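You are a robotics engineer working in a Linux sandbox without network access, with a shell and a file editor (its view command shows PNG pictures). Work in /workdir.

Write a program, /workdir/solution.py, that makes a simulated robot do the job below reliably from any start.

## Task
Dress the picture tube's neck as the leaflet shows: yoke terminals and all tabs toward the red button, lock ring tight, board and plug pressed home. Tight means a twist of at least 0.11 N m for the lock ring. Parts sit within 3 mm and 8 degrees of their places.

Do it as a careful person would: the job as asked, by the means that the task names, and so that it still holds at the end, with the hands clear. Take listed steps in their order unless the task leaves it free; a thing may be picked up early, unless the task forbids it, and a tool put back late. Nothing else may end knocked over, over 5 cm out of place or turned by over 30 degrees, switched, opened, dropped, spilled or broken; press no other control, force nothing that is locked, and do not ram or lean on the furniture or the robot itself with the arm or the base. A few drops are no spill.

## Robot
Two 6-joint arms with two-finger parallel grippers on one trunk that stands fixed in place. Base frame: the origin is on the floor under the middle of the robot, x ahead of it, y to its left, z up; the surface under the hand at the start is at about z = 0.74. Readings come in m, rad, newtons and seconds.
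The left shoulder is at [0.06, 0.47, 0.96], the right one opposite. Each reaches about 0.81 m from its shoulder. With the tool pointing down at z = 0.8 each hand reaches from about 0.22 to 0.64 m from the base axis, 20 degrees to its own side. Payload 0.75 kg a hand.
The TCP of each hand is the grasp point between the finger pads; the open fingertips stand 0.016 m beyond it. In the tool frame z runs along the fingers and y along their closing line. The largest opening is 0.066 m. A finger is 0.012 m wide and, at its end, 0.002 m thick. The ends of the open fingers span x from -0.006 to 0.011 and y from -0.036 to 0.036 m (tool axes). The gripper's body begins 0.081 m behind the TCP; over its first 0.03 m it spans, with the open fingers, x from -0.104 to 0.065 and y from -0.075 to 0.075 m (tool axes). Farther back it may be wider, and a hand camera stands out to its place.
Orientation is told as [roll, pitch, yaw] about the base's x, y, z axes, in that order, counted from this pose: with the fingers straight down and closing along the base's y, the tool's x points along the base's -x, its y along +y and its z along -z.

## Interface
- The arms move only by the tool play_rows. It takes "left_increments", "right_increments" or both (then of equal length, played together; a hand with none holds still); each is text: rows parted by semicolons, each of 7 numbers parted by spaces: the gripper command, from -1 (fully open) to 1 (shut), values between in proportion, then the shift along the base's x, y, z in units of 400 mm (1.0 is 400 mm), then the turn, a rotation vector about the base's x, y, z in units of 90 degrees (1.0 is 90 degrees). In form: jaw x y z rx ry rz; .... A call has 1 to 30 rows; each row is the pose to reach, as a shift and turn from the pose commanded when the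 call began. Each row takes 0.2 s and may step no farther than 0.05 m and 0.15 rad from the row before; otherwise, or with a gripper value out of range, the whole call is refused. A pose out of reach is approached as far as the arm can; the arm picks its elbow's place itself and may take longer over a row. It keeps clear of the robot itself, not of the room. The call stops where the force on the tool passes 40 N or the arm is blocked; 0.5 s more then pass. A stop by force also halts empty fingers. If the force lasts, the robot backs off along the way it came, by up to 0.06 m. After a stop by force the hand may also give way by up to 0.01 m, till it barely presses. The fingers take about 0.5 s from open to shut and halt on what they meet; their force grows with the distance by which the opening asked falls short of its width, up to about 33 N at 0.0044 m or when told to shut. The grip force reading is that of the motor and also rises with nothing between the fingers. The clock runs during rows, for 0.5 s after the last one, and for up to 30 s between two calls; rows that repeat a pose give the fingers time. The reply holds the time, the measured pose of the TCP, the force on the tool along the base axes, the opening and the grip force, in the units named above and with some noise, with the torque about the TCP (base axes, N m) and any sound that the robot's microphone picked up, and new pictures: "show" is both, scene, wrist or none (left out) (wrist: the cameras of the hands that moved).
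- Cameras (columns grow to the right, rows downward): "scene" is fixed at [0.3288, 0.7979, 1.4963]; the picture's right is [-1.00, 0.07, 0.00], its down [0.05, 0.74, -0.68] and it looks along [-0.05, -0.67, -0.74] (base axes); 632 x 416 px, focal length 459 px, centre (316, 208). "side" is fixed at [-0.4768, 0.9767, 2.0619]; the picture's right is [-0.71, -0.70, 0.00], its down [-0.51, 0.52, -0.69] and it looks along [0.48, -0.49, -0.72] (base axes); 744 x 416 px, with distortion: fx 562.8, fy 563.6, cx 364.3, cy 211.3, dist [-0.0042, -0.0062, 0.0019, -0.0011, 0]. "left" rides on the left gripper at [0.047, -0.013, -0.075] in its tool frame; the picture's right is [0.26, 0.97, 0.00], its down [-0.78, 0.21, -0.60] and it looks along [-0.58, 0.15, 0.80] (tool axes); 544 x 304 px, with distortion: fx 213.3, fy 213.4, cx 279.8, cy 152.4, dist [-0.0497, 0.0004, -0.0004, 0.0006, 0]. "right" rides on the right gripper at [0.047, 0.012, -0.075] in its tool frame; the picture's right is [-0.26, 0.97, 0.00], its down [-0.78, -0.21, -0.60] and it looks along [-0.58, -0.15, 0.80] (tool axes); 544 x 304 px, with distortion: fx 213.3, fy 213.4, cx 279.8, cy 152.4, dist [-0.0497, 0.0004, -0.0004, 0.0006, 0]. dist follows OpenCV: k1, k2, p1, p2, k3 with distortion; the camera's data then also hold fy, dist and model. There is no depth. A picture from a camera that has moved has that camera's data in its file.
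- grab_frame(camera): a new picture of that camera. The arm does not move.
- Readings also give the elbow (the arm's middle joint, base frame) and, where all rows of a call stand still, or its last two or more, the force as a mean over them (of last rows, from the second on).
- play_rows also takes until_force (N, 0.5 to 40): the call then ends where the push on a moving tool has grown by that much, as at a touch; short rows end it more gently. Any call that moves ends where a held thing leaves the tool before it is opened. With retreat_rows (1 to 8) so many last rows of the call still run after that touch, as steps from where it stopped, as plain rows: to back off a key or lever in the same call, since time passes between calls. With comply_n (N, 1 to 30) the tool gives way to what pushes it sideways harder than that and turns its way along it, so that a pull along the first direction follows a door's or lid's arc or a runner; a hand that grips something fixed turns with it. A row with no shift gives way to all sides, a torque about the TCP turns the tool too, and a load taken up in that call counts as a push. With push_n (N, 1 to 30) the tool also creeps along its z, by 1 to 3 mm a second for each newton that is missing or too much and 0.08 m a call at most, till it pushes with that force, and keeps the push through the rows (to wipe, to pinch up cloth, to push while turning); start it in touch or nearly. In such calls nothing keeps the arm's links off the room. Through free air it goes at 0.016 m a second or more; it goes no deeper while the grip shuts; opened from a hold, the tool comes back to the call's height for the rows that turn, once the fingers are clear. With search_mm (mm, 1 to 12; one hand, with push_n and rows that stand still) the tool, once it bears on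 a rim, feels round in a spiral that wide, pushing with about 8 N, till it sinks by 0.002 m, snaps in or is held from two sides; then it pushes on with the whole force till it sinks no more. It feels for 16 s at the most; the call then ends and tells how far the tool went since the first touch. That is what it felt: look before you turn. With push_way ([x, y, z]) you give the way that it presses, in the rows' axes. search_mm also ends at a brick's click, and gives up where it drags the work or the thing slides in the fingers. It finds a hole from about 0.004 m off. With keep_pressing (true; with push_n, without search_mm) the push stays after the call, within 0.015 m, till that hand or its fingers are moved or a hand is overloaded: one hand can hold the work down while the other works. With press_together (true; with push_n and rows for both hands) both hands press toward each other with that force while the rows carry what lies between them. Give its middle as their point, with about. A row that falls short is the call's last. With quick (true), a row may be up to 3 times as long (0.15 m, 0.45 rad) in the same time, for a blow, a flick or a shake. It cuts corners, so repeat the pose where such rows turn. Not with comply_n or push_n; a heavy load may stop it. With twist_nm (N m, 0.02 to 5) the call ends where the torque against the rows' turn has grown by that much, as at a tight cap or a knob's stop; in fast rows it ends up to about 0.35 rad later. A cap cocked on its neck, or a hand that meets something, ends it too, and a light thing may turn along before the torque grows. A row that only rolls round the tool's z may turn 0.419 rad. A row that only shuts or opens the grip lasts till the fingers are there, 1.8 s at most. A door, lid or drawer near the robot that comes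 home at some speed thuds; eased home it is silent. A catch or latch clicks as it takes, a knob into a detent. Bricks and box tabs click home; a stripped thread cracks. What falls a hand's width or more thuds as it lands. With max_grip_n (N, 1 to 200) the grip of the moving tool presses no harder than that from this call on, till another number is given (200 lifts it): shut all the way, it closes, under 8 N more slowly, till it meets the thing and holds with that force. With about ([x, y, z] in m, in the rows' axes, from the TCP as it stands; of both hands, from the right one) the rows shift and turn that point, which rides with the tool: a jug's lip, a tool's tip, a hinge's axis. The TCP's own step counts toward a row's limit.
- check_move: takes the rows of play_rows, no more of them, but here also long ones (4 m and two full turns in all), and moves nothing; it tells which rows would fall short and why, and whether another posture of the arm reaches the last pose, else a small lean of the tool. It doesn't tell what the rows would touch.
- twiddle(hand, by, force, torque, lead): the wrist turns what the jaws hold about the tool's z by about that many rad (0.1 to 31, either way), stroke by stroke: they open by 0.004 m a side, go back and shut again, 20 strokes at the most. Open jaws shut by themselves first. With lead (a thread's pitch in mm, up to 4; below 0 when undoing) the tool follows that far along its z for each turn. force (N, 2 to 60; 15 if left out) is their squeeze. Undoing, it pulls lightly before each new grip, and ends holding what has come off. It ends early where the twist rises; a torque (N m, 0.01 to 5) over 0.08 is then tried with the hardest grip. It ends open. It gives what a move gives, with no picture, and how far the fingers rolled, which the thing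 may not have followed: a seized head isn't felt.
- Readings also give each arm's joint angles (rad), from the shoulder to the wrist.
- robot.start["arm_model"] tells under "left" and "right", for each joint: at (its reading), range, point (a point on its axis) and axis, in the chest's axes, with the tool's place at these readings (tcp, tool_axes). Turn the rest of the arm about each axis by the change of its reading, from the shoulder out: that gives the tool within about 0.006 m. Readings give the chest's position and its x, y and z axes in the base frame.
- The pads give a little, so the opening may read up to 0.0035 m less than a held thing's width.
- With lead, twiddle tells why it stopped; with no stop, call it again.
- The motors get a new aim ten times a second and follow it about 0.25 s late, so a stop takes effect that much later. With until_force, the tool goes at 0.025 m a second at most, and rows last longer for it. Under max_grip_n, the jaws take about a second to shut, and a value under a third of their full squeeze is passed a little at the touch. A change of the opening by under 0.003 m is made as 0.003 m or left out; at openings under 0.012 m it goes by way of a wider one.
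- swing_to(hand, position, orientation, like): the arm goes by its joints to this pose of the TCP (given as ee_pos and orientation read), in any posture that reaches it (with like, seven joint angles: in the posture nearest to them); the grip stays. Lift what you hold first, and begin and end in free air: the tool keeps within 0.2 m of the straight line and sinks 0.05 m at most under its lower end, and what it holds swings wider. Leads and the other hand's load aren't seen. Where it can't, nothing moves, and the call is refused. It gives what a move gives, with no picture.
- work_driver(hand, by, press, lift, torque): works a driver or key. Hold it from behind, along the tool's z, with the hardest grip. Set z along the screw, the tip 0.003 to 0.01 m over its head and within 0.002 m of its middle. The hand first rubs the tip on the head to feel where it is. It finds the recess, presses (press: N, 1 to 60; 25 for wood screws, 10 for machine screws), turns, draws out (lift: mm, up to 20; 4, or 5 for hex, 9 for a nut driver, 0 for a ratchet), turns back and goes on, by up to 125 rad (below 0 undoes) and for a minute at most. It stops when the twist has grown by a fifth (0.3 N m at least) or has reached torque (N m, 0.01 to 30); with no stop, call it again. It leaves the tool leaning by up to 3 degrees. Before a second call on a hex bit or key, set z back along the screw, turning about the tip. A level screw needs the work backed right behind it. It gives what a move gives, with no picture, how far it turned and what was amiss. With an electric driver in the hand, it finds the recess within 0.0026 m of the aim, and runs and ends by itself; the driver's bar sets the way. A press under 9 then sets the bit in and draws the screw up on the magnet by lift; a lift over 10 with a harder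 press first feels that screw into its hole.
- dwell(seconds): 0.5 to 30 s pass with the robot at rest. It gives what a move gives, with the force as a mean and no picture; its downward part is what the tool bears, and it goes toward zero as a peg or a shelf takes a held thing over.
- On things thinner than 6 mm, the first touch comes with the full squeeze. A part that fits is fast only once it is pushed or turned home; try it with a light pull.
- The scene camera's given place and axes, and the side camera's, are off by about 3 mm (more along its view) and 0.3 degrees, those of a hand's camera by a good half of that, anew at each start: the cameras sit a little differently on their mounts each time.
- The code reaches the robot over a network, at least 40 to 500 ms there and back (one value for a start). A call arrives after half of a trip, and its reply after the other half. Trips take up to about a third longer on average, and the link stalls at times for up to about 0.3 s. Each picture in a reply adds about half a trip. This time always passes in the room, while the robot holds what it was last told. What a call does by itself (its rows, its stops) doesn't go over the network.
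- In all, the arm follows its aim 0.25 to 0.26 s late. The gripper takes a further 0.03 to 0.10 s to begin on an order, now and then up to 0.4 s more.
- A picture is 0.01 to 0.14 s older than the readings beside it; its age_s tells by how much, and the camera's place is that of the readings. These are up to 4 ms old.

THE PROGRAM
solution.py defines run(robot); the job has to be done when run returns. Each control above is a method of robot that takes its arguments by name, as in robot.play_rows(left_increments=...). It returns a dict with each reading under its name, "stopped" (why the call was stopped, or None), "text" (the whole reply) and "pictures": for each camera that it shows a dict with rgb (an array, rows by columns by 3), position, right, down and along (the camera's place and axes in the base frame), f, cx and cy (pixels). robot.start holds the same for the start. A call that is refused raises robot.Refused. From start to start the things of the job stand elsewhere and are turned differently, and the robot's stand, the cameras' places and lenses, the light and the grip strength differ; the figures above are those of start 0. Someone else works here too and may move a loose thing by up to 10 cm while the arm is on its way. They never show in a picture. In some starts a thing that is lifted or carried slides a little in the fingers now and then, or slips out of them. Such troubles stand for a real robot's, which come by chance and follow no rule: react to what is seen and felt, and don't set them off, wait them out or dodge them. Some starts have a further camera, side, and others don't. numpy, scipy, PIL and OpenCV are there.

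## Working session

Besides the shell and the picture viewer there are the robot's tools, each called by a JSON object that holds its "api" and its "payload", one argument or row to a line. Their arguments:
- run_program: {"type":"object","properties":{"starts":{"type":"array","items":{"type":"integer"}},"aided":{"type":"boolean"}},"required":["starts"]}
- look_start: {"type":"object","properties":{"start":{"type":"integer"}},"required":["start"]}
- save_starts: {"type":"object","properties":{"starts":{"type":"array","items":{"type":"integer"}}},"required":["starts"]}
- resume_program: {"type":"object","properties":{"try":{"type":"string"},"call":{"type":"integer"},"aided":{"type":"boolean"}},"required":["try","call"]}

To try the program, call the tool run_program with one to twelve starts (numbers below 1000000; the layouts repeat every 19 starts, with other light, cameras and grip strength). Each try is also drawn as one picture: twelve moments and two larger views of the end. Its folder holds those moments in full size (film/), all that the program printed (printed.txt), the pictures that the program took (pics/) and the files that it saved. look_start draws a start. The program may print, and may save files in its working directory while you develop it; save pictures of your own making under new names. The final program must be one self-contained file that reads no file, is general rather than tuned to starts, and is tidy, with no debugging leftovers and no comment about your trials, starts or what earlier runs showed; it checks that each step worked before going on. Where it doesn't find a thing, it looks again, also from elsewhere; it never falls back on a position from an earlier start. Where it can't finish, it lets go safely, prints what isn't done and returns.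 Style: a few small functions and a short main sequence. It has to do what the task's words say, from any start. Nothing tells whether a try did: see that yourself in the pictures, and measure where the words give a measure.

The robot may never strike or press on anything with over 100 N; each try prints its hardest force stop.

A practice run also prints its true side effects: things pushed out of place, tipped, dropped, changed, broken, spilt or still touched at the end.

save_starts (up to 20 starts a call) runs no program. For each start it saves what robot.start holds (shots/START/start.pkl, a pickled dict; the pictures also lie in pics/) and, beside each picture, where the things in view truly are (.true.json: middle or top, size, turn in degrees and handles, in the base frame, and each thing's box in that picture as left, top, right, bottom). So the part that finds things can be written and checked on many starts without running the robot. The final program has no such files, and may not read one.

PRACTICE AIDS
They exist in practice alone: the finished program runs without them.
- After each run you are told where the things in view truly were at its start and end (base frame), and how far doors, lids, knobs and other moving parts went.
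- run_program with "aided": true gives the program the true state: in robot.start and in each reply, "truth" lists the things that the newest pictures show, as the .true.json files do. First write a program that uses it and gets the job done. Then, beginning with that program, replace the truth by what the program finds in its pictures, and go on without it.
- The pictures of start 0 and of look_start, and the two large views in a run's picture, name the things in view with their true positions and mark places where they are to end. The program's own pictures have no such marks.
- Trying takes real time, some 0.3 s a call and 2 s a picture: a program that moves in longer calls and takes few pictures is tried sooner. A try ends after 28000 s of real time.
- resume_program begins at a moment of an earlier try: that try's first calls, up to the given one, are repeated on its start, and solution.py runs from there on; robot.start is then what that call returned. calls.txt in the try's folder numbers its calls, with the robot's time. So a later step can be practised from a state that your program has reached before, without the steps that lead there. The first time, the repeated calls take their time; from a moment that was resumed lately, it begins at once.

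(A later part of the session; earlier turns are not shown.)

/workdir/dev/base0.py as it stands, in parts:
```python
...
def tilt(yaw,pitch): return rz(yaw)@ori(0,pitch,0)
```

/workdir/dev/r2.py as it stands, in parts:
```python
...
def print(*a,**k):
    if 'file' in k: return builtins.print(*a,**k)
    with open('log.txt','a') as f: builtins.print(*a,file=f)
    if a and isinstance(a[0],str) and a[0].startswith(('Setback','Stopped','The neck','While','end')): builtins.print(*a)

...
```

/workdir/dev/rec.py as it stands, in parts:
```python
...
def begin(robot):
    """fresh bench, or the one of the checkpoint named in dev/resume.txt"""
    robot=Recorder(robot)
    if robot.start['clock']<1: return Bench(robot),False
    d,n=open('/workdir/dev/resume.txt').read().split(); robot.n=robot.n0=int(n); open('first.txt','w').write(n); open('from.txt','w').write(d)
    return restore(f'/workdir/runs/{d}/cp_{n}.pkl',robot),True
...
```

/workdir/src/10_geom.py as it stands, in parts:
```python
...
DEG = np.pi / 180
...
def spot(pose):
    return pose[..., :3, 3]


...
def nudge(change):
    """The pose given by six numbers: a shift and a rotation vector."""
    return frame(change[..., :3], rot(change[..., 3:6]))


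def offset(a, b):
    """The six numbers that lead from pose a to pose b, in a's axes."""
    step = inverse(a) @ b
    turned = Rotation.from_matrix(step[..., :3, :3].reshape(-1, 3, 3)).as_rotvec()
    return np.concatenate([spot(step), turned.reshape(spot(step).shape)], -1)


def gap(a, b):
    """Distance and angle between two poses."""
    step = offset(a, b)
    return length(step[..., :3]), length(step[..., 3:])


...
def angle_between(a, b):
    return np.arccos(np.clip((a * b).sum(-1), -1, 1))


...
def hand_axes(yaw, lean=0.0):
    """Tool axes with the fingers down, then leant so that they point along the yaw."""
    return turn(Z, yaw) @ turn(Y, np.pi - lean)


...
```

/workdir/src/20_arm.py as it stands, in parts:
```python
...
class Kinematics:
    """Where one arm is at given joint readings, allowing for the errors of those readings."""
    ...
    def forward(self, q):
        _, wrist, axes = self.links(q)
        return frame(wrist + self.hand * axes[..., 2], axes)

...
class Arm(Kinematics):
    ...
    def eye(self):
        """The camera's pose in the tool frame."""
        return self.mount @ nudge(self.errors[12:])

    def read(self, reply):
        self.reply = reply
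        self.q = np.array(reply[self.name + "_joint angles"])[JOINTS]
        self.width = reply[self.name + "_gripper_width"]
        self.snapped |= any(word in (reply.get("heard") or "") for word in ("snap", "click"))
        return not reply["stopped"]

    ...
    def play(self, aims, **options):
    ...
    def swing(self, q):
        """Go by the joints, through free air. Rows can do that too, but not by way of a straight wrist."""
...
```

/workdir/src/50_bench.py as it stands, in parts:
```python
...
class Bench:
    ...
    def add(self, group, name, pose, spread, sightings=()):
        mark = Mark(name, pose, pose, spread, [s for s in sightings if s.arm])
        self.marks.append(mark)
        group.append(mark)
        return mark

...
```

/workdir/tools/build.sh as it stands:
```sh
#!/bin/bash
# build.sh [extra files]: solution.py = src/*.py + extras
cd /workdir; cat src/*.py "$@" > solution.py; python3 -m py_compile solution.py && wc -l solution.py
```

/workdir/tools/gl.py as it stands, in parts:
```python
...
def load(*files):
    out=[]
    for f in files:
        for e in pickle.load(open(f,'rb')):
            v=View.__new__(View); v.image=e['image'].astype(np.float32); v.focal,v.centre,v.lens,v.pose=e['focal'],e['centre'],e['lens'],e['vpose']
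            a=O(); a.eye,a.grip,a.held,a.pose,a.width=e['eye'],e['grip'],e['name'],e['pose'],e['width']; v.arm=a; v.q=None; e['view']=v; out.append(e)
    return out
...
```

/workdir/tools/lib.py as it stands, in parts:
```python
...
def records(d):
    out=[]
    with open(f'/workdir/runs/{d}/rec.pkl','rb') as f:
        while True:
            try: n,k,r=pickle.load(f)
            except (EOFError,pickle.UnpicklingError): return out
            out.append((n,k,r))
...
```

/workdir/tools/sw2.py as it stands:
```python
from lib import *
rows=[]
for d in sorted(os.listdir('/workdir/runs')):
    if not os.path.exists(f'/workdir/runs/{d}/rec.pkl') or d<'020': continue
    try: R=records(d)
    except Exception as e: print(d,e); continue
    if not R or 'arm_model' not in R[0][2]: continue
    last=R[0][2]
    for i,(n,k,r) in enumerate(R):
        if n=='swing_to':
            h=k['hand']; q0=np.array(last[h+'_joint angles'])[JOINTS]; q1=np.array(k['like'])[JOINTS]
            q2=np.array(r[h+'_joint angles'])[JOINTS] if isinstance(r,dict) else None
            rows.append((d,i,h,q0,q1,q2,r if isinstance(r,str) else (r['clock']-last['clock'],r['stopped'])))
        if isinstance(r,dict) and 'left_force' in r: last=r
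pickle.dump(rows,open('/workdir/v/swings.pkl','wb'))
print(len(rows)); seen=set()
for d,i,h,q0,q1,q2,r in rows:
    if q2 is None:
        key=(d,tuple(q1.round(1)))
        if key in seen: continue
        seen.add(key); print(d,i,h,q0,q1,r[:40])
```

```bash
cd /workdir/tools; sed -i "s/rows.append((d,i,h,q0,q1,q2,/rows.append((d,i,h,(last[h+'_gripper_width'],last[h+'_gripper_force']),q0,q1,q2,/; s/for d,i,h,q0,q1,q2,r in rows/for d,i,h,g,q0,q1,q2,r in rows/; s/print(d,i,h,q0,q1,r\[:40\])/pass/" sw2.py; python3 sw2.py; cat > sw3.py <<'E'
from lib import *
rows=pickle.load(open('/workdir/v/swings.pkl','rb'))
start=pickle.load(open('/workdir/shots/0/start.pkl','rb')); K={a:Kinematics(start,a) for a in('left','right')}
seen=set(); out=[]
for d,i,h,g,q0,q1,q2,r in rows:
    if d>='054': continue
    key=(d,tuple(q1.round(1)),tuple(q0.round(1)))
    if key in seen: continue
    seen.add(key); held=g[1]>.5 and g[0]>.005
    T=K[h].forward(np.linspace(q0,q1,41)); up=T[:,:3,:3]@T[0,2,:3]; tilt=angle_between(up,Z)/DEG
    sl=T[0]@nudge(np.linspace(0,1,41)[:,None]*offset(T[0],T[-1])); dev=gap(T,sl)[1].max()/DEG
    out.append((q2 is None,held,d,i,h[0],g,q0,q1-q0,round(tilt.max()),round(tilt[-1]),round(dev),q0[4]*q1[4]<0))
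print('refused, not held'); [print(*o) for o in out if o[0] and not o[1]]
print('held & (refused or crossing or big)')
for o in sorted(out,key=lambda o:(o[-1],o[0],o[-2])):
    if o[1] and (o[0] or o[-1] or o[-2]>25 or abs(o[7]).max()>2.6): print('REF' if o[0] else '   ',*o[2:])
print(max(abs(o[7][5]) for o in out if not o[0] and not o[1]))
E
python3 sw3.py
```

```text
9943
refused, not held
True False 043_start4 338 l (0.0648, 0.0) [-0.39 -0.39  1.8   0.76  0.95  1.18] [ 0.   -0.21  1.05 -0.   -0.01  0.01] 48 48 0 False
True False 043_start4 565 l (0.0648, 0.0) [-0.1  -0.39  1.81 -0.    1.74  0.  ] [-0.28 -0.21  1.05  0.76 -0.79  1.19] 34 34 9 False
True False 043_start4 1018 l (0.0648, 0.1) [-0.1  -0.54  1.8  -0.    1.73  0.  ] [-0.29 -0.06  1.05  0.77 -0.79  1.19] 43 43 9 False
True False 043_start4 1258 l (0.0648, 0.0) [-0.23 -0.54  1.8   0.    1.73  0.01] [-0.15 -0.06  1.06  0.76 -0.79  1.19] 43 43 10 False
True False 047_start10 229 r (0.066, 0.1) [-0.46  0.33  1.87  0.58  1.29  0.9 ] [-0.56 -0.56  0.73 -0.11 -0.06 -0.3 ] 1 1 0 False
held & (refused or crossing or big)
    047_start0 415 l (0.0396, 32.6) [ 1.09  0.79  1.2  -0.11  1.04  0.56] [-0.24 -0.39 -0.14  0.15  0.58 -3.31] 11 11 4 False
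    053_start148 374 l (0.0395, 29.8) [ 1.1   0.95  0.87 -0.04  1.2   0.6 ] [-0.21 -0.4  -0.1   0.16  0.54 -3.24] 12 12 4 False
    047_start14 345 l (0.0396, 32.9) [ 1.1   0.79  1.21 -0.14  1.05  0.54] [-0.23 -0.34 -0.23  0.15  0.67 -3.28] 11 9 5 False
    050_start107 706 r (0.019, 30.1) [ 0.43  0.35  1.93 -0.04  0.78  0.38] [ 0.37  0.05 -0.92  0.19  0.92 -2.73] 8 8 5 False
    053_start133 275 l (0.04, 22.8) [ 1.09  0.78  1.2  -0.11  1.05  0.56] [-0.23 -0.36 -0.18  0.14  0.62 -3.28] 10 9 5 False
    052_start112 375 l (0.0396, 32.8) [ 1.1   0.84  1.08 -0.19  1.19  1.15] [-0.41 -0.44 -0.02  0.23  0.45 -3.62] 11 10 7 False
    048_start101 1174 r (0.019, 28.2) [ 0.53  0.59  1.51  0.13  1.03 -1.79] [ 0.51  0.02 -0.87 -0.25  0.58  2.86] 14 14 8 False
    052_start113 366 l (0.0399, 26.2) [ 0.43  0.33  2.04  0.06  0.87 -2.29] [ 0.6   0.09 -1.06 -0.18  0.62  2.8 ] 11 11 9 False
    022_start4 130 l (0.0434, 29.2) [ 0.2   0.06  2.46 -0.1   0.75  2.82] [ 0.41 -0.08 -0.75 -0.    0.36 -2.61] 12 12 10 False
    025_start4 137 l (0.0437, 28.9) [ 0.19  0.07  2.45 -0.1   0.74  2.83] [ 0.4  -0.11 -0.72  0.04  0.34 -2.63] 13 13 10 False
    032_start4 138 l (0.0434, 29.2) [ 0.19  0.07  2.46 -0.1   0.74  2.82] [ 0.43 -0.1  -0.74 -0.    0.37 -2.61] 12 12 10 False
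    044_start4 140 l (0.0434, 28.6) [ 0.19  0.06  2.46 -0.09  0.74  2.81] [ 0.41 -0.09 -0.74  0.01  0.38 -2.61] 13 13 10 False
    047_start14 530 r (0.0436, 32.3) [ 0.8   0.5   1.73  0.12  1.01 -2.4 ] [ 0.29  0.26 -0.51 -0.28  0.06  3.56] 9 2 10 False
    048_start100 783 r (0.0114, 26.5) [ 0.72  0.64  1.42 -0.14  1.18  2.12] [ 0.23 -0.08 -0.73  0.24  0.43 -2.76] 9 9 10 False
    049_start100 93 r (0.0114, 27.2) [ 0.72  0.65  1.41 -0.14  1.19  2.12] [ 0.08 -0.08 -0.75  0.22  0.43 -2.75] 8 8 10 False
    052_start111 383 l (0.0396, 33.3) [ 0.44  0.35  1.99  0.04  0.92 -2.72] [ 0.54  0.2  -1.17 -0.05  0.53  2.69] 12 12 10 False
    052_start123 241 r (0.0398, 29.3) [ 0.89  0.42  1.87  0.12  0.93 -2.38] [ 0.14  0.02 -0.92 -0.24  0.6   3.09] 7 7 10 False
    053_start137 161 l (0.0436, 25.0) [ 0.19  0.07  2.46 -0.1   0.74  2.82] [ 0.42 -0.1  -0.72  0.01  0.35 -2.62] 12 12 10 False
    047_start6 392 l (0.0396, 33.0) [ 0.45  0.35  2.    0.03  0.91 -2.75] [ 0.56  0.19 -1.17 -0.09  0.53  2.67] 13 13 11 False
    048_start100 181 l (0.0435, 27.4) [ 0.73  0.28  2.11  0.15  0.86 -2.47] [ 0.29 -0.01 -1.04 -0.25  0.76  3.51] 7 7 11 False
    048_start101 497 r (0.0407, 27.7) [ 1.13  0.57  1.3   0.11  1.3  -2.01] [-0.11 -0.03 -0.51 -0.24  0.18  2.83] 16 16 11 False
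    051_start104 205 l (0.0435, 32.4) [ 0.71  0.29  2.11  0.15  0.88 -2.45] [ 0.3   0.02 -1.08 -0.25  0.77  3.51] 9 4 11 False
    052_start112 525 l (0.0398, 33.5) [ 0.94  0.77  0.96 -0.1   1.03  0.17] [-0.14 -0.25 -0.12  0.23  0.82 -2.65] 20 15 11 False
    052_start116 438 l (0.04, 27.9) [ 0.98  0.9   0.98 -0.03  0.94  0.28] [-0.   -0.41 -0.11  0.17  0.88 -3.05] 17 16 11 False
    053_start140 159 l (0.0437, 27.9) [ 0.23  0.08  2.44  0.2   0.72 -2.48] [ 0.6   0.07 -0.96 -0.27  0.57  3.91] 13 13 11 False
    044_start4 889 l (0.0189, 28.6) [ 1.1  -0.12  1.95 -1.16  0.87 -1.38] [ 0.15  0.88 -0.56  0.32  0.02  3.07] 101 101 12 False
    044_start7 155 l (0.0434, 32.9) [ 0.23  0.07  2.44  0.19  0.73 -2.46] [ 0.62  0.1  -0.99 -0.3   0.6   3.91] 11 11 12 False
    047_start0 965 l (0.0187, 32.7) [ 1.06  0.13  1.87 -1.2   0.93  1.69] [ 0.07  0.57 -0.7   0.55  0.   -3.4 ] 97 97 12 False
    052_start127 438 r (0.0436, 28.8) [ 0.54  0.17  2.29  0.14  0.8  -2.71] [ 0.47  0.48 -1.65 -0.24  0.82  3.68] 10 10 12 False
    048_start101 236 l (0.0395, 28.1) [ 0.41  0.33  2.04  0.09  0.86 -2.31] [ 0.59  0.11 -1.27 -0.15  0.64  2.81] 20 20 13 False
    052_start111 456 r (0.0435, 33.0) [ 0.53  0.18  2.29  0.15  0.8  -2.65] [ 0.47  0.41 -1.53 -0.22  0.73  3.68] 12 12 13 False
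    052_start123 198 l (0.0435, 29.2) [ 0.71  0.29  2.11  0.15  0.88 -2.46] [ 0.29  0.33 -1.4  -0.23  0.7   3.51] 9 9 13 False
    053_start136 190 l (0.0436, 22.4) [ 0.71  0.29  2.1   0.15  0.89 -2.48] [ 0.29  0.32 -1.39 -0.23  0.69  3.52] 8 8 13 False
    053_start136 442 r (0.0401, 21.7) [ 1.02  0.43  1.68  0.21  1.07 -2.15] [-0.03 -0.05 -0.9  -0.24  0.43  2.93] 24 24 13 False
    053_start137 799 l (0.0188, 25.4) [ 1.09 -0.09  1.95 -1.25  0.86 -1.29] [ 0.16  0.85 -0.56  0.41  0.03  2.98] 103 103 13 False
    053_start140 864 l (0.019, 28.5) [ 1.1   0.02  1.8  -1.1   0.9  -1.26] [ 0.12  0.75 -0.45  0.35  0.03  3.02] 95 95 13 False
    051_start103 84 l (0.0474, 1.6) [ 0.91  0.43  1.85  0.07  0.98 -2.59] [ 0.1  -0.03 -1.09 -0.12  0.54  2.78] 19 19 14 False
    051_start103 409 l (0.0396, 30.2) [ 0.44  0.36  1.99  0.04  0.93 -2.78] [ 0.55  0.04 -1.17 -0.05  0.53  2.71] 19 19 14 False
    052_start127 486 r (0.0398, 29.2) [ 1.01  0.41  1.71  0.19  1.09 -2.24] [-0.01 -0.02 -0.92 -0.24  0.41  2.95] 21 21 14 False
    053_start140 918 l (0.019, 28.2) [ 1.1   0.02  1.82 -1.14  0.89 -1.26] [ 0.12  0.76 -0.47  0.4   0.04  3.01] 95 95 14 False
    053_start148 159 l (0.0434, 29.8) [ 0.38  0.24  2.18  0.13  0.84 -2.82] [ 0.43  0.09 -0.99 -0.16  0.46  3.65] 15 15 14 False
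    044_start4 198 l (0.045, 28.9) [ 0.72 -0.13  1.97 -0.02  0.74 -0.12] [ 0.01 -0.02  0.2  -0.36  0.4   2.86] 30 30 15 False
    048_start100 987 r (0.0189, 26.8) [ 1.04  0.3   2.08 -0.79  0.68  1.65] [ 0.1   0.1  -0.74 -0.3   0.51 -3.07] 90 90 15 False
    047_start5 195 l (0.0437, 24.0) [ 0.72  0.28  2.12  0.16  0.85 -2.48] [ 0.3   0.19 -1.44 -0.26  0.76  3.53] 18 18 16 False
    052_start112 821 r (0.0187, 33.5) [ 0.5   0.8   1.2   0.21  1.28 -2.05] [ 0.57 -0.17  0.26 -0.54 -0.34  3.26] 17 5 16 False
    052_start116 318 l (0.0397, 28.4) [ 1.12  0.43  0.88  0.18  1.27 -1.49] [-0.19 -0.01  0.4  -0.3   0.11  3.  ] 36 34 16 False
    053_start136 369 r (0.0436, 21.9) [ 0.54  0.16  2.31  0.19  0.75 -2.65] [ 0.45  0.25 -1.52 -0.22  0.74  3.7 ] 25 25 16 False
    048_start107 409 r (0.0435, 29.9) [ 0.16  0.09  2.43  0.16  0.78 -2.59] [ 0.74  0.08 -1.19 -0.27  0.65  4.  ] 16 16 17 False
    052_start127 240 r (0.0398, 29.3) [ 0.86  0.41  1.89  0.19  0.93 -2.41] [ 0.15 -0.01 -1.09 -0.26  0.56  3.4 ] 23 23 17 False
    053_start137 465 l (0.0396, 24.7) [ 1.01  0.44  1.3  -0.17  1.02  1.03] [-0.33 -0.2   0.12  0.24  0.54 -3.54] 26 20 17 False
    048_start105 489 r (0.0435, 32.7) [ 0.56  0.18  2.29  0.12  0.78 -2.59] [ 0.45  0.24 -1.52 -0.21  0.74  3.68] 22 22 18 False
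    052_start123 119 l (0.0295, 29.0) [ 0.85  0.47  1.3  -0.15  1.62  2.5 ] [ 0.07  0.02 -0.58  0.3  -0.09 -2.91] 15 7 18 False
    053_start133 698 r (0.045, 22.7) [ 0.87  0.82  0.87 -0.34  1.09  1.06] [ 0.16  0.01  0.13  0.78  0.24 -2.71] 18 6 18 False
    053_start140 954 l (0.019, 28.1) [ 1.2   0.77  1.3  -0.52  0.97  1.56] [-0.03 -0.77  0.54 -0.72  0.03 -2.7 ] 91 91 18 False
    051_start104 116 l (0.0287, 32.6) [ 0.81  0.58  1.38 -0.07  1.47  2.81] [-0.01 -0.16 -0.6   0.14  0.02 -2.86] 17 9 19 False
    048_start100 940 r (0.0189, 27.5) [ 1.15  0.43  1.4  -1.27  1.21 -1.27] [-0.19 -0.13  0.57  0.71 -0.5   2.65] 94 93 20 False
    051_start106 378 r (0.0398, 28.3) [ 0.98  0.52  1.74  0.23  1.1  -2.33] [ 0.04  0.1  -1.   -0.47  0.37  3.23] 15 7 20 False
    052_start111 283 r (0.0396, 32.8) [ 0.89  0.44  1.84  0.11  1.   -2.8 ] [ 0.1  -0.12 -0.92 -0.13  0.37  3.32] 22 22 20 False
    052_start127 748 r (0.0189, 29.2) [ 0.67  0.52  1.57 -0.45  1.22 -0.9 ] [ 0.46 -0.17 -0.19 -0.62 -0.08  2.61] 86 86 20 False
    051_start106 141 l (0.0436, 27.8) [ 0.64  0.19  2.31  0.25  0.87 -2.64] [ 0.46  0.07 -0.97 -0.47  0.39  3.82] 14 11 21 False
    052_start113 439 r (0.0437, 26.1) [ 0.41  0.2   2.27  0.35  0.85 -2.39] [ 0.66  0.36 -1.54 -0.6   0.88  3.96] 18 9 22 False
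    051_start106 732 r (0.0189, 28.0) [ 0.29  0.31  2.24  0.57  0.96 -2.47] [ 1.13  0.23 -1.12 -1.69  0.37  1.01] 94 94 28 False
    047_start14 219 r (0.0446, 32.8) [ 0.41  1.03  0.97  0.64  1.68 -2.3 ] [ 0.48 -0.34 -0.27 -0.6  -0.96  2.32] 25 11 31 False
    047_start14 84 l (0.0485, 1.0) [ 1.02  0.08  2.23 -0.93  0.95  2.42] [-0.33 -0.08 -0.44  1.59 -0.19 -3.7 ] 28 28 36 False
    048_start103 125 l (0.0474, 1.1) [ 0.25  0.49  1.61  0.94  0.89 -2.11] [ 0.98  0.07 -0.69 -1.66  0.59  3.65] 36 27 41 False
    048_start107 192 l (0.0435, 29.7) [ 0.84  0.78  1.31  0.25  1.59 -2.83] [ 0.3  -0.16 -0.6  -0.52 -0.42  3.56] 33 15 42 False
    044_start1 85 l (0.0484, 0.6) [ 0.24  0.25  1.86  0.65  1.28 -2.48] [ 0.59 -0.08 -0.33 -1.34 -0.27  3.81] 33 24 43 False
    047_start10 147 l (0.0467, 1.6) [ 0.08  0.64  1.42  0.53  1.4  -2.39] [ 1.15 -0.11 -0.37 -1.25 -0.1   3.68] 38 11 45 False
    048_start101 87 l (0.0475, 1.0) [ 0.65  0.52  1.62  0.49  1.37 -2.5 ] [ 0.54 -0.24 -0.27 -1.2  -0.42  3.7 ] 33 20 45 False
    053_start140 88 l (0.0473, 1.2) [ 0.21  0.17  2.04  0.53  1.22 -2.67] [ 0.68 -0.22 -0.17 -1.25 -0.32  4.17] 30 28 45 False
    048_start104 123 l (0.0473, 1.4) [ 0.18  0.67  1.25  0.35  1.78 -2.63] [ 0.97 -0.28  0.04 -0.93 -0.72  3.78] 46 5 48 False
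    047_start0 147 l (0.0466, 1.6) [ 0.99  0.27  2.13 -0.81  1.03  2.43] [-0.38 -0.1  -0.6   1.53  0.17 -4.11] 40 19 49 False
    053_start137 428 l (0.044, 25.2) [ 0.99  0.41  1.14  0.78  0.9  -1.6 ] [-0.01 -0.06  0.27 -1.38  0.77  3.52] 54 29 51 False
    044_start1 179 l (0.0434, 28.1) [ 0.46  0.15  2.33 -0.08  0.61  0.55] [ 0.27  0.29 -1.57  0.22  1.18 -2.95] 12 12 176 False
    047_start0 560 l (0.0408, 32.7) [ 0.98  0.91  0.99 -0.28  1.11  1.03] [-0.17 -0.44 -0.08  0.42  0.68 -3.54] 17 11 176 False
    047_start12 229 r (0.0398, 32.6) [ 0.81  0.19  2.28 -0.2   0.7   1.51] [-0.03  0.06 -1.17  0.36  0.89 -3.32] 11 11 176 False
    048_start105 271 l (0.0433, 33.4) [ 0.69  0.37  1.99  0.15  1.04 -2.62] [ 0.4   0.21 -1.2  -0.47  0.47  3.68] 20 7 176 False
    048_start107 230 r (0.0398, 29.7) [ 0.81  0.19  2.27 -0.18  0.7   1.49] [-0.02  0.03 -1.12  0.34  0.84 -3.33] 14 14 176 False
    052_start111 244 l (0.0435, 33.3) [ 0.75  0.28  2.13  0.08  0.84 -2.46] [ 0.3   0.22 -1.49 -0.25  0.77  3.5 ] 18 18 176 False
    052_start111 734 r (0.0189, 33.0) [ 0.68  0.25  2.01 -0.55  0.93  2.45] [ 0.46  0.14 -0.63 -0.54  0.25 -3.82] 84 84 176 False
    053_start148 258 l (0.0398, 29.9) [ 0.18  0.28  2.14 -0.11  0.62  0.83] [ 0.53  0.03 -1.14  0.34  0.92 -2.78] 23 23 176 False
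    047_start0 209 l (0.0437, 33.1) [ 0.22  0.2   2.26  0.1   0.81 -2.52] [ 0.42  0.12 -1.02 -0.29  0.61  3.84] 9 8 177 False
    047_start12 386 r (0.0434, 33.4) [ 0.16  0.09  2.43  0.15  0.78 -2.57] [ 0.6   0.11 -1.23 -0.29  0.71  4.  ] 13 13 177 False
    047_start14 155 l (0.0436, 33.0) [ 0.24  0.21  2.25  0.08  0.8  -2.57] [ 0.4   0.08 -0.98 -0.26  0.56  3.82] 9 9 177 False
    047_start5 509 r (0.0437, 23.6) [ 0.56  0.19  2.27  0.1   0.83 -2.65] [ 0.46  0.47 -1.65 -0.22  0.82  3.67] 9 6 177 False
    047_start6 212 l (0.0434, 33.2) [ 0.76  0.28  2.12  0.08  0.84 -2.5 ] [ 0.14  0.37 -1.47 -0.26  0.77  3.51] 10 10 177 False
    047_start6 428 r (0.0434, 33.1) [ 0.58  0.17  2.31  0.08  0.76 -2.6 ] [ 0.46  0.26 -1.52 -0.22  0.72  3.67] 23 23 177 False
    048_start100 407 r (0.0435, 26.9) [ 0.56  0.19  2.26  0.09  0.84 -2.65] [ 0.46  0.43 -1.58 -0.2   0.77  3.67] 9 7 177 False
    048_start101 193 l (0.0437, 28.0) [ 0.75  0.28  2.12  0.07  0.85 -2.5 ] [ 0.3   0.35 -1.44 -0.25  0.73  3.52] 11 11 177 False
    048_start101 410 r (0.0433, 28.0) [ 0.58  0.17  2.31  0.09  0.75 -2.61] [ 0.47  0.43 -1.58 -0.23  0.79  3.68] 13 13 177 False
    051_start103 154 l (0.0437, 29.6) [ 0.74  0.29  2.11  0.1   0.86 -2.51] [ 0.29  0.31 -1.37 -0.24  0.68  3.51] 10 10 177 False
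    051_start103 444 r (0.0437, 29.5) [ 0.59  0.17  2.32  0.07  0.72 -2.68] [ 0.47  0.45 -1.6  -0.23  0.8   3.69] 15 15 177 False
    051_start104 372 r (0.0397, 33.5) [ 0.89  0.43  1.87  0.11  0.93 -2.39] [ 0.14  0.02 -1.13 -0.23  0.6   3.38] 20 20 177 False
    051_start104 451 r (0.0435, 32.8) [ 0.57  0.19  2.27  0.09  0.8  -2.71] [ 0.45  0.25 -1.52 -0.21  0.73  3.68] 20 20 177 False
    051_start106 232 l (0.0396, 28.3) [ 0.3   0.17  2.29  0.17  0.77 -2.42] [ 0.61  0.01 -0.91 -0.28  0.66  4.06] 9 9 177 False
    052_start112 147 l (0.0436, 33.0) [ 0.23  0.22  2.23  0.08  0.85 -2.5 ] [ 0.4   0.08 -0.97 -0.26  0.54  3.81] 11 6 177 False
    052_start113 89 l (0.0475, 0.7) [ 0.84  0.5   1.41  0.14  1.29 -2.67] [ 0.15 -0.03 -0.47 -0.61  0.07  3.85] 29 29 177 False
    052_start113 214 l (0.0437, 25.8) [ 0.77  0.29  2.11  0.04  0.85 -2.49] [ 0.28  0.17 -1.38 -0.24  0.7   3.52] 20 20 177 False
    052_start123 421 r (0.0435, 29.1) [ 0.57  0.18  2.29  0.08  0.79 -2.71] [ 0.45  0.27 -1.36 -0.21  0.76  3.67] 8 7 177 False
    052_start127 85 l (0.0463, 1.7) [ 0.65  0.56  1.44  0.51  1.32 -2.54] [ 0.44 -0.03 -0.49 -1.23  0.1   4.08] 30 30 177 False
    052_start127 168 l (0.0436, 29.0) [ 0.76  0.28  2.14  0.1   0.81 -2.52] [ 0.28  0.15 -1.35 -0.24  0.67  3.52] 23 23 177 False
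    052_start127 373 l (0.0398, 29.0) [ 0.45  0.35  2.01  0.05  0.88 -2.77] [ 0.6   0.07 -1.22 -0.19  0.59  3.8 ] 23 23 177 False
    053_start133 84 l (0.0474, 0.9) [ 0.52  0.17  1.63  0.21  1.51 -2.91] [ 0.44 -0.01  0.04 -0.92 -0.54  4.13] 30 30 177 False
    053_start148 116 l (0.0294, 30.1) [ 0.14  0.42  1.63 -0.08  1.13  1.96] [ 0.44  0.04 -0.89  0.26  0.62 -3.54] 11 11 177 False
    044_start4 232 l (0.0434, 29.4) [ 0.38 -0.01  2.2   0.13  0.72 -2.4 ] [ 0.26  0.07 -0.58 -0.29  0.55  4.23] 28 28 178 False
    044_start4 376 l (0.0406, 28.4) [-0.06  0.25  2.17 -0.16  0.82  2.43] [ 0.56 -0.25 -0.48  0.29  0.35 -3.44] 12 12 178 False
    047_start0 240 r (0.0434, 33.1) [ 0.75  0.6   1.54 -0.15  0.99  1.42] [ 0.38  0.17 -0.6   0.32  0.3  -2.91] 7 7 178 False
    047_start12 453 r (0.0409, 33.2) [ 0.73  0.2   1.9  -0.12  1.11  1.85] [ 0.06  0.09 -0.66  0.29  0.32 -3.2 ] 7 7 178 False
    047_start6 261 r (0.0396, 33.0) [ 0.94  0.43  1.86  0.04  0.94 -2.74] [-0.06 -0.02 -0.87 -0.17  0.55  3.25] 11 11 178 False
    048_start105 429 r (0.0396, 33.0) [ 0.92  0.44  1.84  0.07  0.99 -2.73] [-0.06 -0.02 -1.08 -0.15  0.54  3.26] 19 19 178 False
    048_start107 479 r (0.0408, 29.8) [ 0.73  0.21  1.89 -0.12  1.12  1.84] [ 0.05  0.08 -0.64  0.32  0.3  -3.21] 8 8 178 False
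    050_start107 19 r (0.0408, 29.8) [ 0.73  0.21  1.89 -0.12  1.12  1.84] [ 0.05  0.08 -0.64  0.32  0.31 -3.21] 8 7 178 False
    051_start106 76 l (0.0473, 1.5) [ 0.74  0.32  1.72  0.34  1.43 -2.79] [ 0.34 -0.25 -0.01 -1.05 -0.54  4.17] 29 29 178 False
    052_start112 753 l (0.0112, 32.8) [ 1.06  0.58  1.52  0.1   1.09 -1.66] [-0.14 -0.2  -0.52 -0.25  0.6   3.98] 7 6 178 False
    052_start116 101 l (0.0287, 29.0) [ 0.21  0.37  1.71 -0.07  1.13  2.46] [ 0.46 -0.1  -0.69  0.23  0.51 -4.16] 14 14 178 False
    052_start116 138 l (0.0435, 29.1) [ 0.48  0.13  2.36  0.12  0.73 -2.69] [ 0.29  0.11 -1.02 -0.22  0.53  3.68] 14 14 178 False
    052_start116 211 l (0.0397, 28.8) [ 0.11  0.25  2.17  0.14  0.81 -2.54] [ 0.8  -0.01 -0.83 -0.21  0.48  4.08] 18 18 178 False
    053_start133 113 l (0.0288, 22.4) [ 0.3   0.41  1.65 -0.14  1.18  2.28] [ 0.41 -0.04 -0.76  0.18  0.61 -4.73] 13 13 178 False
    053_start133 163 l (0.0437, 23.0) [ 0.22  0.2   2.25  0.1   0.8  -2.52] [ 0.39  0.1  -1.01 -0.2   0.6   3.79] 7 7 178 False
    053_start133 238 l (0.0437, 22.6) [ 1.07  0.65  1.48  0.12  1.09 -2.15] [-0.14 -0.33 -0.3  -0.27  0.41  3.98] 10 10 178 False
    053_start133 502 l (0.0397, 23.1) [ 0.96  0.77  0.96 -0.22  1.21  0.7 ] [-0.13 -0.25 -0.12  0.31  0.65 -3.45] 18 10 178 False
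    053_start137 363 l (0.0396, 25.0) [-0.07  0.26  2.15 -0.13  0.82  2.57] [ 0.62 -0.12 -0.67  0.18  0.63 -5.35] 11 11 178 False
    053_start140 295 l (0.0434, 27.4) [ 0.06  0.04  2.48 -0.04  0.74  2.78] [ 0.69  0.22 -1.17  0.14  0.79 -5.67] 10 9 178 False
    053_start148 86 l (0.047, 1.6) [ 0.37  0.51  1.64  0.44  1.44 -2.68] [ 0.51 -0.27 -0.22 -1.13 -0.27  4.23] 41 20 178 False
    025_start4 226 l (0.04, 28.9) [-0.04  0.23  2.2  -0.2   0.77  2.19] [ 0.75 -0.24 -0.49  0.22  0.37 -2.6 ] 12 12 179 False
    032_start3 71 l (0.0479, 1.2) [ 0.67  0.6   1.45  0.45  1.55 -2.58] [ 0.37 -0.2  -0.25 -1.13 -0.36  4.03] 42 18 179 False
    033_start4 131 l (0.0406, 28.8) [ 0.85  0.35  1.07 -0.15  1.29  2.2 ] [-0.2  -0.2   0.6   0.27 -0.09 -3.47] 32 32 179 False
    044_start7 78 l (0.0482, 0.9) [ 0.21  0.35  1.85  0.53  1.23 -2.67] [ 0.64  0.14 -0.82 -0.99  0.69  4.95] 48 18 179 False
    044_start7 234 l (0.0397, 32.6) [ 1.06  0.47  1.22  0.21  1.14 -1.58] [-0.24 -0.22  0.19 -0.28  0.26  3.02] 23 23 179 False
    047_start0 272 l (0.0434, 33.1) [ 1.06  0.55  1.27  0.12  1.1  -2.18] [-0.3  -0.2  -0.04 -0.25  0.32  2.93] 19 19 179 False
    047_start5 78 l (0.0483, 0.8) [ 0.82  0.55  1.25  0.23  1.71 -2.86] [ 0.34 -0.18 -0.08 -0.78 -0.56  3.94] 30 20 179 False
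    047_start5 233 r (0.0398, 23.8) [ 0.9   0.45  1.82  0.06  1.03 -2.77] [-0.06 -0.03 -1.04 -0.14  0.49  3.26] 16 16 179 False
    047_start6 123 l (0.0288, 33.2) [ 0.22  0.37  1.74 -0.    1.17  2.22] [ 0.58  0.13 -1.04  0.13  0.38 -2.85] 18 18 179 False
    048_start100 333 r (0.0398, 26.9) [ 0.91  0.45  1.82  0.06  1.02 -2.77] [ 0.09 -0.1  -0.75 -0.13  0.4   3.29] 9 8 179 False
    048_start101 120 l (0.0289, 27.5) [0.16 0.43 1.65 0.1  1.29 2.63] [ 0.69  0.03 -0.89 -0.14  0.19 -2.71] 20 17 179 False
    048_start101 368 r (0.0395, 28.2) [ 0.94  0.35  1.83  0.04  1.05 -2.75] [ 0.1   0.05 -0.99 -0.15  0.38  3.29] 23 23 179 False
    051_start103 246 r (0.0396, 29.8) [ 0.95  0.44  1.85  0.03  0.92 -2.81] [ 0.08 -0.1  -0.75 -0.12  0.43  3.3 ] 17 17 179 False
    051_start106 413 r (0.0436, 28.3) [ 0.66  0.34  2.11  0.25  1.08 -2.71] [ 0.58  0.12 -1.34 -0.67  0.38  3.93] 28 15 179 False
    052_start112 185 r (0.0433, 33.5) [ 0.78  0.62  1.53 -0.2   1.    1.37] [ 0.37  0.15 -0.56  0.33  0.25 -2.92] 6 6 179 False
    052_start112 220 l (0.0433, 33.5) [ 1.07  0.56  1.25  0.08  1.15 -2.15] [-0.31 -0.18 -0.06 -0.23  0.32  2.92] 16 16 179 False
    052_start113 254 r (0.0399, 25.8) [ 0.9   0.44  1.84  0.11  0.98 -2.79] [-0.07 -0.04 -0.84 -0.13  0.51  3.28] 9 9 179 False
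    052_start123 734 r (0.0115, 28.9) [ 0.77  0.62  1.06 -0.12  1.27  2.47] [ 0.05 -0.04 -0.39  0.18  0.32 -3.16] 29 29 179 False
    053_start136 312 r (0.0398, 22.0) [ 0.9   0.43  1.86  0.14  0.96 -2.77] [-0.06 -0.03 -0.85 -0.15  0.52  3.26] 11 11 179 False
    026_start4 130 l (0.0406, 29.4) [ 1.08  0.59  1.3   0.03  1.23 -2.82] [-0.36 -0.52  0.38 -0.07 -0.07  3.03] 15 15 180 False
    027_start4 14 l (0.04, 29.0) [ 1.08  0.43  1.3   0.04  1.22 -2.72] [-0.33 -0.33  0.33 -0.13  0.02  2.92] 20 20 180 False
    028_start4 21 l (0.04, 28.6) [ 1.08  0.58  1.3   0.04  1.21 -2.73] [-0.35 -0.51  0.37 -0.07 -0.05  2.93] 15 15 180 False
    033_start4 15 l (0.04, 29.5) [ 1.08  0.58  1.3   0.04  1.23 -2.73] [-0.34 -0.51  0.36 -0.1  -0.04  2.94] 14 14 180 False
    044_start4 271 l (0.0397, 28.8) [ 1.07  0.43  1.31  0.05  1.22 -2.66] [-0.35 -0.36  0.36 -0.1  -0.03  2.87] 22 22 180 False
    047_start0 490 r (0.0434, 33.3) [ 0.8   0.54  1.66  0.06  1.11 -2.83] [ 0.25  0.2  -0.4  -0.16 -0.1   3.48] 11 1 180 False
    047_start12 192 l (0.0436, 33.0) [ 0.84  0.63  1.31  0.26  1.59 -2.83] [ 0.15 -0.02 -0.53 -0.52 -0.49  3.57] 23 23 180 False
    048_start100 887 r (0.0189, 26.6) [ 0.51  0.35  2.11 -0.35  0.98  2.52] [ 0.81 -0.1  -0.71 -0.95  0.24 -3.75] 95 95 180 False
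    048_start104 88 l (0.0473, 0.9) [ 1.19  0.12  2.09 -0.77  0.88 -1.38] [-0.85  0.23 -0.35  0.8   0.03  2.82] 45 35 180 False
    048_start105 91 l (0.0473, 1.1) [ 1.13  0.    2.24 -0.88  0.82 -1.47] [-0.72  0.06 -0.18  0.73  0.23  4.  ] 56 43 180 False
    052_start112 455 r (0.0433, 32.9) [ 0.8   0.53  1.68  0.07  1.06 -2.42] [ 0.28  0.25 -0.48 -0.24  0.04  3.54] 12 4 180 False
    053_start133 443 r (0.0437, 23.4) [ 0.81  0.54  1.66  0.06  1.11 -2.83] [ 0.23  0.19 -0.36 -0.13 -0.15  3.45] 10 2 180 False
    053_start133 733 l (0.045, 23.3) [ 1.06  0.47  1.26  0.11  1.35 -2.7 ] [-0.27 -0.16  0.06 -0.31 -0.04  3.5 ] 18 18 180 False
    053_start136 82 l (0.0476, 1.3) [ 0.67  0.46  1.45  0.45  1.55 -2.57] [ 0.36 -0.07 -0.28 -1.11 -0.33  4.  ] 33 25 180 False
    053_start137 246 l (0.0396, 25.2) [ 1.07  0.58  1.32  0.04  1.2  -2.66] [-0.33 -0.51  0.35 -0.12 -0.01  2.86] 14 14 180 False
    053_start140 243 l (0.0398, 28.3) [ 1.09  0.58  1.01  0.12  1.37 -2.56] [-0.31 -0.4   0.51 -0.09 -0.13  2.89] 24 24 180 False
    053_start140 512 l (0.0403, 28.1) [ 0.92  0.35  1.06 -0.09  1.18  1.42] [-0.2   0.02  0.31  0.28  0.3  -3.56] 33 32 180 False
REF 050_start107 762 r (0.019, 30.2) [ 0.68 -0.13  2.25  0.65 -0.2  -1.89] [ 0.44  0.15 -0.3   0.65 -1.28  1.25] 107 107 4 False
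REF 053_start140 1023 l (0.019, 28.0) [ 1.17  0.32  1.54  0.64 -0.04  1.86] [ 0.07 -0.22  0.38  0.96 -1.14  0.49] 56 56 7 False
REF 053_start140 1038 l (0.019, 28.2) [ 1.2   0.14  1.95  1.53 -1.17  2.41] [ 0.02  0.05 -0.43 -0.87  1.15 -0.59] 57 57 9 False
REF 053_start140 1140 l (0.019, 27.9) [ 1.29  0.27  1.52  0.66 -0.05  1.83] [ 0.1  -0.11  0.43  0.82 -1.22  0.63] 58 58 9 False
REF 047_start0 902 l (0.0187, 32.4) [ 1.13  0.6   0.72 -0.56  1.29 -1.66] [-0.08 -0.43  1.21 -0.73 -0.4   3.48] 96 96 13 False
REF 049_start105 144 r (0.0189, 33.7) [-0.06  0.22  2.28  0.75  0.94 -0.03] [ 1.39  0.17 -0.87 -2.03  0.26  1.98] 86 86 42 False
REF 049_start110 147 r (0.0187, 33.3) [ 0.53  0.62  1.51 -0.12  0.99 -2.  ] [ 0.77  0.17 -0.93 -1.33  0.33  3.68] 92 92 47 False
REF 032_start4 69 l (0.0484, 1.5) [ 0.02  0.18  2.14  0.46  1.36 -2.62] [ 0.88 -0.03 -0.51 -1.17  0.05  4.59] 57 10 176 False
REF 049_start100 140 r (0.0189, 27.1) [ 0.73  0.35  1.81 -0.4   1.14  2.61] [ 0.57  0.04 -0.45 -0.74  0.05 -3.98] 84 84 176 False
REF 048_start101 1237 r (0.019, 27.8) [ 0.63  0.48  1.54 -0.46  1.16  2.46] [ 0.55 -0.11 -0.16 -0.69 -0.02 -3.8 ] 85 85 177 False
REF 053_start140 475 r (0.0437, 28.0) [ 0.81  0.87  0.89  0.26  1.86 -2.85] [ 0.29 -0.18 -0.18 -0.87 -0.95  3.83] 35 32 177 False
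REF 052_start116 394 r (0.0435, 28.8) [ 0.77  0.64  1.61  0.14  1.42 -2.98] [ 0.24  0.02 -0.89 -0.46 -0.3   3.64] 34 13 178 False
REF 053_start140 976 l (0.019, 28.3) [ 1.2   0.13  2.09 -1.3   1.02 -1.01] [-0.03  0.07 -0.82  0.77 -0.01  2.53] 107 99 178 False
REF 043_start4 78 l (0.0484, 1.4) [ 0.02  0.28  2.18  0.47  1.25 -2.67] [ 0.8   0.06 -0.88 -1.03  0.53  4.92] 63 9 179 False
REF 052_start112 855 l (0.0189, 32.6) [ 1.31  0.42  1.1  -0.79  1.11  1.67] [-0.29 -0.26  0.77 -0.38 -0.22 -3.13] 109 102 179 False
REF 053_start148 410 r (0.0437, 30.0) [ 0.68  0.74  1.19  0.12  1.79 -2.97] [ 0.27 -0.1  -0.43 -0.53 -0.81  3.71] 40 17 179 False
REF 044_start4 839 l (0.0189, 29.1) [ 1.28  0.45  1.45 -0.86  0.89  1.74] [-0.19 -0.6   0.5  -0.31 -0.02 -3.14] 110 110 180 False
REF 044_start4 929 l (0.0189, 29.0) [ 1.29  0.46  1.45 -0.86  0.9   1.75] [-0.19 -0.61  0.5  -0.3  -0.03 -3.15] 111 111 180 False
REF 047_start0 1017 l (0.0187, 33.2) [ 1.03  0.36  1.25 -0.79  0.93  1.59] [-0.   -0.2   0.62 -0.27 -0.07 -3.14] 107 101 180 False
REF 047_start14 908 l (0.0188, 32.9) [ 1.19  0.35  1.25 -0.83  0.94  1.57] [-0.16 -0.2   0.63 -0.31 -0.07 -3.11] 111 105 180 False
REF 048_start105 523 r (0.0406, 32.9) [ 1.15  0.52  1.31  0.01  1.01 -1.94] [-0.17  0.06 -0.84 -0.01  0.75  3.51] 36 36 180 False
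REF 053_start133 812 l (0.0189, 23.4) [ 1.19  0.34  1.27 -0.8   0.92  1.59] [-0.16 -0.18  0.62 -0.34 -0.06 -3.07] 109 103 180 False
REF 053_start137 709 l (0.0188, 25.3) [ 1.13  0.26  1.43 -0.84  0.9   1.75] [-0.03 -0.31  0.73 -0.34 -0.05 -3.11] 108 102 180 False
REF 053_start137 732 l (0.0188, 24.6) [ 1.08 -0.09  1.98 -1.27  0.83 -1.26] [ 0.01  0.56 -0.6   0.46  0.07  2.94] 113 112 180 False
REF 053_start137 778 l (0.0188, 25.5) [ 1.13  0.27  1.44 -0.86  0.9   1.74] [-0.03 -0.41  0.51 -0.31 -0.03 -3.12] 117 116 180 False
REF 053_start140 838 l (0.019, 27.7) [ 1.11  0.28  1.38 -0.75  0.95  1.8 ] [ 0.03 -0.21  0.6  -0.29 -0.   -3.14] 100 94 180 False
REF 053_start140 902 l (0.019, 27.5) [ 1.1   0.26  1.42 -0.76  0.89  1.78] [ 0.03 -0.18  0.57 -0.29  0.05 -3.12] 101 95 180 False
REF 053_start140 1077 l (0.019, 28.2) [ 1.26  0.28  1.38 -0.73  0.95  1.78] [-0.13 -0.2   0.61 -0.32 -0.01 -3.12] 100 94 180 False
REF 053_start140 1096 l (0.019, 28.4) [ 1.11  0.07  1.93 -1.05  0.97 -1.4 ] [ 0.11  0.34 -0.59  0.35  0.01  3.07] 97 93 180 False
    053_start140 1139 l (0.019, 28.0) [1.27 0.29 1.42 0.55 0.22 1.61] [ 0.03 -0.05  0.09  0.16 -0.29  0.17] 20 20 0 True
    052_start113 785 r (0.0189, 25.7) [0.73 0.03 2.03 0.36 0.21 2.  ] [ 0.16  0.03 -0.15  0.31 -0.41  0.05] 30 30 1 True
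    053_start134 107 l (0.0474, 1.2) [ 0.37 -0.07  2.43 -0.83 -0.21  0.25] [-0.11 -0.08 -0.16  0.19  0.41 -0.06] 6 6 1 True
    053_start148 487 r (0.0434, 30.5) [ 0.83  0.33  1.91  1.3  -0.18 -1.01] [-0.05  0.06 -0.12 -0.14  0.4  -0.34] 10 10 1 True
    052_start116 173 r (0.0435, 28.9) [ 0.84  0.16  2.14  0.5  -0.21 -0.27] [ 0.13  0.02 -0.45 -0.36  0.41  0.41] 7 7 2 True
    053_start148 195 r (0.0434, 30.2) [ 0.66  0.24  2.1   0.52 -0.18 -0.36] [ 0.1   0.02 -0.46 -0.32  0.39  0.38] 9 9 2 True
    052_start112 87 l (0.0473, 1.3) [ 0.31  0.07  2.28 -1.01 -0.22  0.14] [-0.   -0.01 -0.24  0.48  0.42 -0.5 ] 12 12 3 True
    044_start7 186 r (0.0448, 33.6) [ 0.94  0.21  2.16  0.08 -0.27 -0.02] [ 0.22  0.12 -1.04 -0.35  1.11  0.54] 11 11 6 True
    053_start140 1022 l (0.019, 27.8) [ 1.1   0.51  1.15 -0.19  1.09  1.26] [ 0.07 -0.22  0.39  0.9  -1.14  0.55] 82 82 6 True
    053_start140 1041 l (0.019, 28.2) [ 1.22  0.19  1.54  0.63 -0.02  1.86] [ 0.02  0.06 -0.43 -0.85  1.15 -0.62] 84 84 7 True
    053_start140 201 r (0.045, 27.8) [ 0.78  0.25  2.26  0.05 -0.54  0.02] [ 0.25  0.24 -1.42 -0.44  1.29  0.56] 6 6 8 True
    044_start1 234 r (0.0436, 28.1) [ 0.67  0.13  1.93  0.48 -0.22 -0.31] [-0.77 -0.53 -0.14 -0.5   1.95  0.33] 72 72 11 True
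REF 050_start107 759 r (0.019, 30.4) [ 0.54 -0.17  2.34  0.43  0.21 -2.29] [ 0.19  0.05 -0.11  0.21 -0.43  0.42] 34 34 1 True
REF 053_start134 105 l (0.0474, 1.2) [ 0.37 -0.07  2.43 -0.83 -0.21  0.25] [ 0.14 -0.04 -0.13  0.04  0.41 -1.12] 57 57 2 True
REF 053_start134 85 l (0.0474, 1.2) [ 0.37 -0.07  2.43 -0.83 -0.21  0.25] [ 0.06  0.04 -0.31  0.53  0.41 -0.53] 9 9 3 True
REF 053_start148 467 r (0.0434, 30.5) [ 0.83  0.33  1.91  1.3  -0.18 -1.01] [ 0.04 -0.01 -0.4  -0.56  0.39  0.57] 15 15 3 True
REF 053_start148 486 r (0.0434, 30.5) [ 0.83  0.33  1.91  1.3  -0.18 -1.01] [-0.14  0.18 -0.3  -0.39  1.16 -0.97] 20 20 4 True
REF 052_start113 783 r (0.0189, 26.0) [ 0.55 -0.01  2.18  0.06  0.66  1.9 ] [ 0.41  0.09 -0.35  0.73 -1.03  0.18] 73 73 6 True
REF 053_start140 1137 l (0.019, 27.6) [ 1.2   0.35  1.09 -0.07  1.15  1.11] [ 0.1  -0.11  0.42  0.78 -1.21  0.68] 82 82 6 True
REF 053_start134 104 l (0.0474, 1.2) [ 0.37 -0.07  2.43 -0.83 -0.21  0.25] [ 0.27 -0.07 -0.23  0.06  0.78 -2.11] 91 91 7 True
REF 050_start107 760 r (0.019, 30.4) [ 0.54 -0.17  2.34  0.43  0.21 -2.29] [ 0.58  0.19 -0.4   0.87 -1.69  1.65] 127 127 10 True
REF 022_start0 78 l (0.0482, 1.0) [ 0.18  0.05  2.48 -1.23 -0.53  0.43] [ 0.14 -0.   -0.48  0.98  0.85 -1.07] 28 28 11 True
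REF 050_start107 757 r (0.019, 30.2) [ 0.29 -0.25  2.47  0.11  0.79 -2.85] [ 0.5   0.13 -0.28  0.59 -1.14  1.11] 73 73 11 True
REF 052_start112 85 l (0.0473, 0.9) [ 0.31  0.07  2.43 -1.36 -0.5   0.51] [-0.   -0.01 -0.48  1.02  0.87 -1.08] 28 28 13 True
REF 053_start148 194 r (0.0434, 30.2) [ 0.66  0.24  2.1   0.52 -0.18 -0.36] [ 0.28  0.08 -1.34 -0.94  1.16  1.11] 17 17 14 True
REF 044_start1 222 r (0.0436, 28.2) [ 0.67  0.23  2.12  0.47 -0.22 -0.3 ] [ 0.44  0.11 -1.41 -0.92  1.23  1.05] 15 15 15 True
REF 044_start1 223 r (0.0436, 28.2) [ 0.67  0.23  2.12  0.47 -0.22 -0.3 ] [ 0.44  0.11 -1.01 -0.92  1.23  1.05] 12 11 15 True
REF 052_start116 171 r (0.0435, 28.4) [ 0.81  0.16  2.27  0.64 -0.34 -0.42] [ 0.39  0.05 -1.31 -1.14  1.24  1.27] 17 17 18 True
REF 044_start1 232 r (0.0436, 28.2) [ 0.67  0.23  2.12  0.47 -0.22 -0.3 ] [-0.35  0.25 -0.47  0.32  1.34 -1.92] 28 23 20 True
REF 053_start134 106 l (0.0474, 1.2) [ 0.37 -0.07  2.43 -0.83 -0.21  0.25] [-0.48 -0.33 -0.65  0.84  1.94 -0.26] 52 52 21 True
REF 053_start134 86 l (0.0474, 1.2) [ 0.37 -0.07  2.43 -0.83 -0.21  0.25] [ 0.18  0.13 -0.92  1.6   1.25 -1.61] 13 8 26 True
REF 053_start148 466 r (0.0434, 30.5) [ 0.83  0.33  1.91  1.3  -0.18 -1.01] [ 0.11  0.02 -1.21 -1.73  1.21  1.74] 14 13 27 True
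REF 025_start1 77 l (0.0486, 1.9) [ 0.36  0.1   2.39 -1.01 -0.39  0.48] [ 0.04  0.12 -0.85  1.79  1.39 -1.86] 20 7 31 True
REF 053_start134 83 l (0.0474, 1.3) [ 0.34 -0.09  2.57 -1.09 -0.41  0.52] [ 0.21  0.15 -1.06  1.85  1.44 -1.87] 17 2 33 True
5.614587321293514
```

```bash
cd /workdir; cat > dev/x7.py <<'E'

def run(robot):
    bench,resumed=begin(robot); rng=np.random.default_rng(1); arm=bench.arms[1]
    arm.read(robot.start); arm.jaw=1.0
    def raw(arm,aim):
        pose=arm.forward(aim); angles=Rotation.from_matrix(pose[:3,:3]@hand_axes(0).T).as_euler("xyz")
        try: reply=arm.robot.swing_to(hand=arm.name,position=spot(pose).tolist(),orientation=angles.tolist(),like=np.insert(aim,2,0).tolist())
        except arm.robot.Refused: return None
        arm.aim=aim; arm.read(reply); return round(abs(arm.q-aim).max(),2)
    print('T start',arm.q,raw(arm,arm.q-.3*np.eye(6)[1]))
    print('T back',raw(arm,np.r_[.1,-.4,2.1,arm.q[3:]]))
    for trial in range(80):
        s=np.sign(arm.q[4]); q=np.array([rng.uniform(-.1,.3),rng.uniform(-.5,-.3),rng.uniform(1.9,2.5),rng.uniform(-1.4,1.4),s*rng.uniform(.2,.4),rng.uniform(-2,2)])
        try: arm.swing(q)
        except Trouble as t: print('pre',t); continue
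        kind=trial%4
        for again in range(3):
            a0=arm.aim.copy(); a=a0.copy(); a[4]=-s*rng.uniform(.2,.4)
            if kind==1: a[[3,5]]+=rng.uniform(-.6,.6,2)
            if kind==2: a[:3]+=rng.uniform(-.15,.15,3)
            if kind==3:
                done=arm.play(list(np.linspace(a0,a,8)[1:])+[a]*2); r=(done,round(abs(arm.q-a).max(),2))
            else: r=raw(arm,a)
            print('TRIAL',kind,again,a0,a-a0,r)
            if r is not None: break
    print('end',arm.width)
E
tools/build.sh dev/rec.py dev/x7.py; grep -n -B1 -A3 "^ *46[345]" runs/053_start148/calls.txt | cut -c1-120 | head; echo "053_start148 446" > dev/resume.txt; cd tools; python3 -c "
from lib import *
R=records('053_start148')
for i in range(458,469): print(i,R[i][0],type(R[i][2]))"
```

```text
2241 solution.py
462-462 938.6 s grab_frame
463:463 945.6 s swing_to
464:464 964.9 s swing_to
465:465 966.8 s swing_to
466-466 968.0 s swing_to
467-467 968.3 s grab_frame
468-468 970.9 s play_rows
458 play_rows <class 'dict'>
459 play_rows <class 'dict'>
460 play_rows <class 'dict'>
461 play_rows <class 'dict'>
462 play_rows <class 'dict'>
463 play_rows <class 'dict'>
464 grab_frame <class 'dict'>
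465 swing_to <class 'dict'>
466 swing_to <class 'str'>
467 swing_to <class 'str'>
468 swing_to <class 'str'>
```

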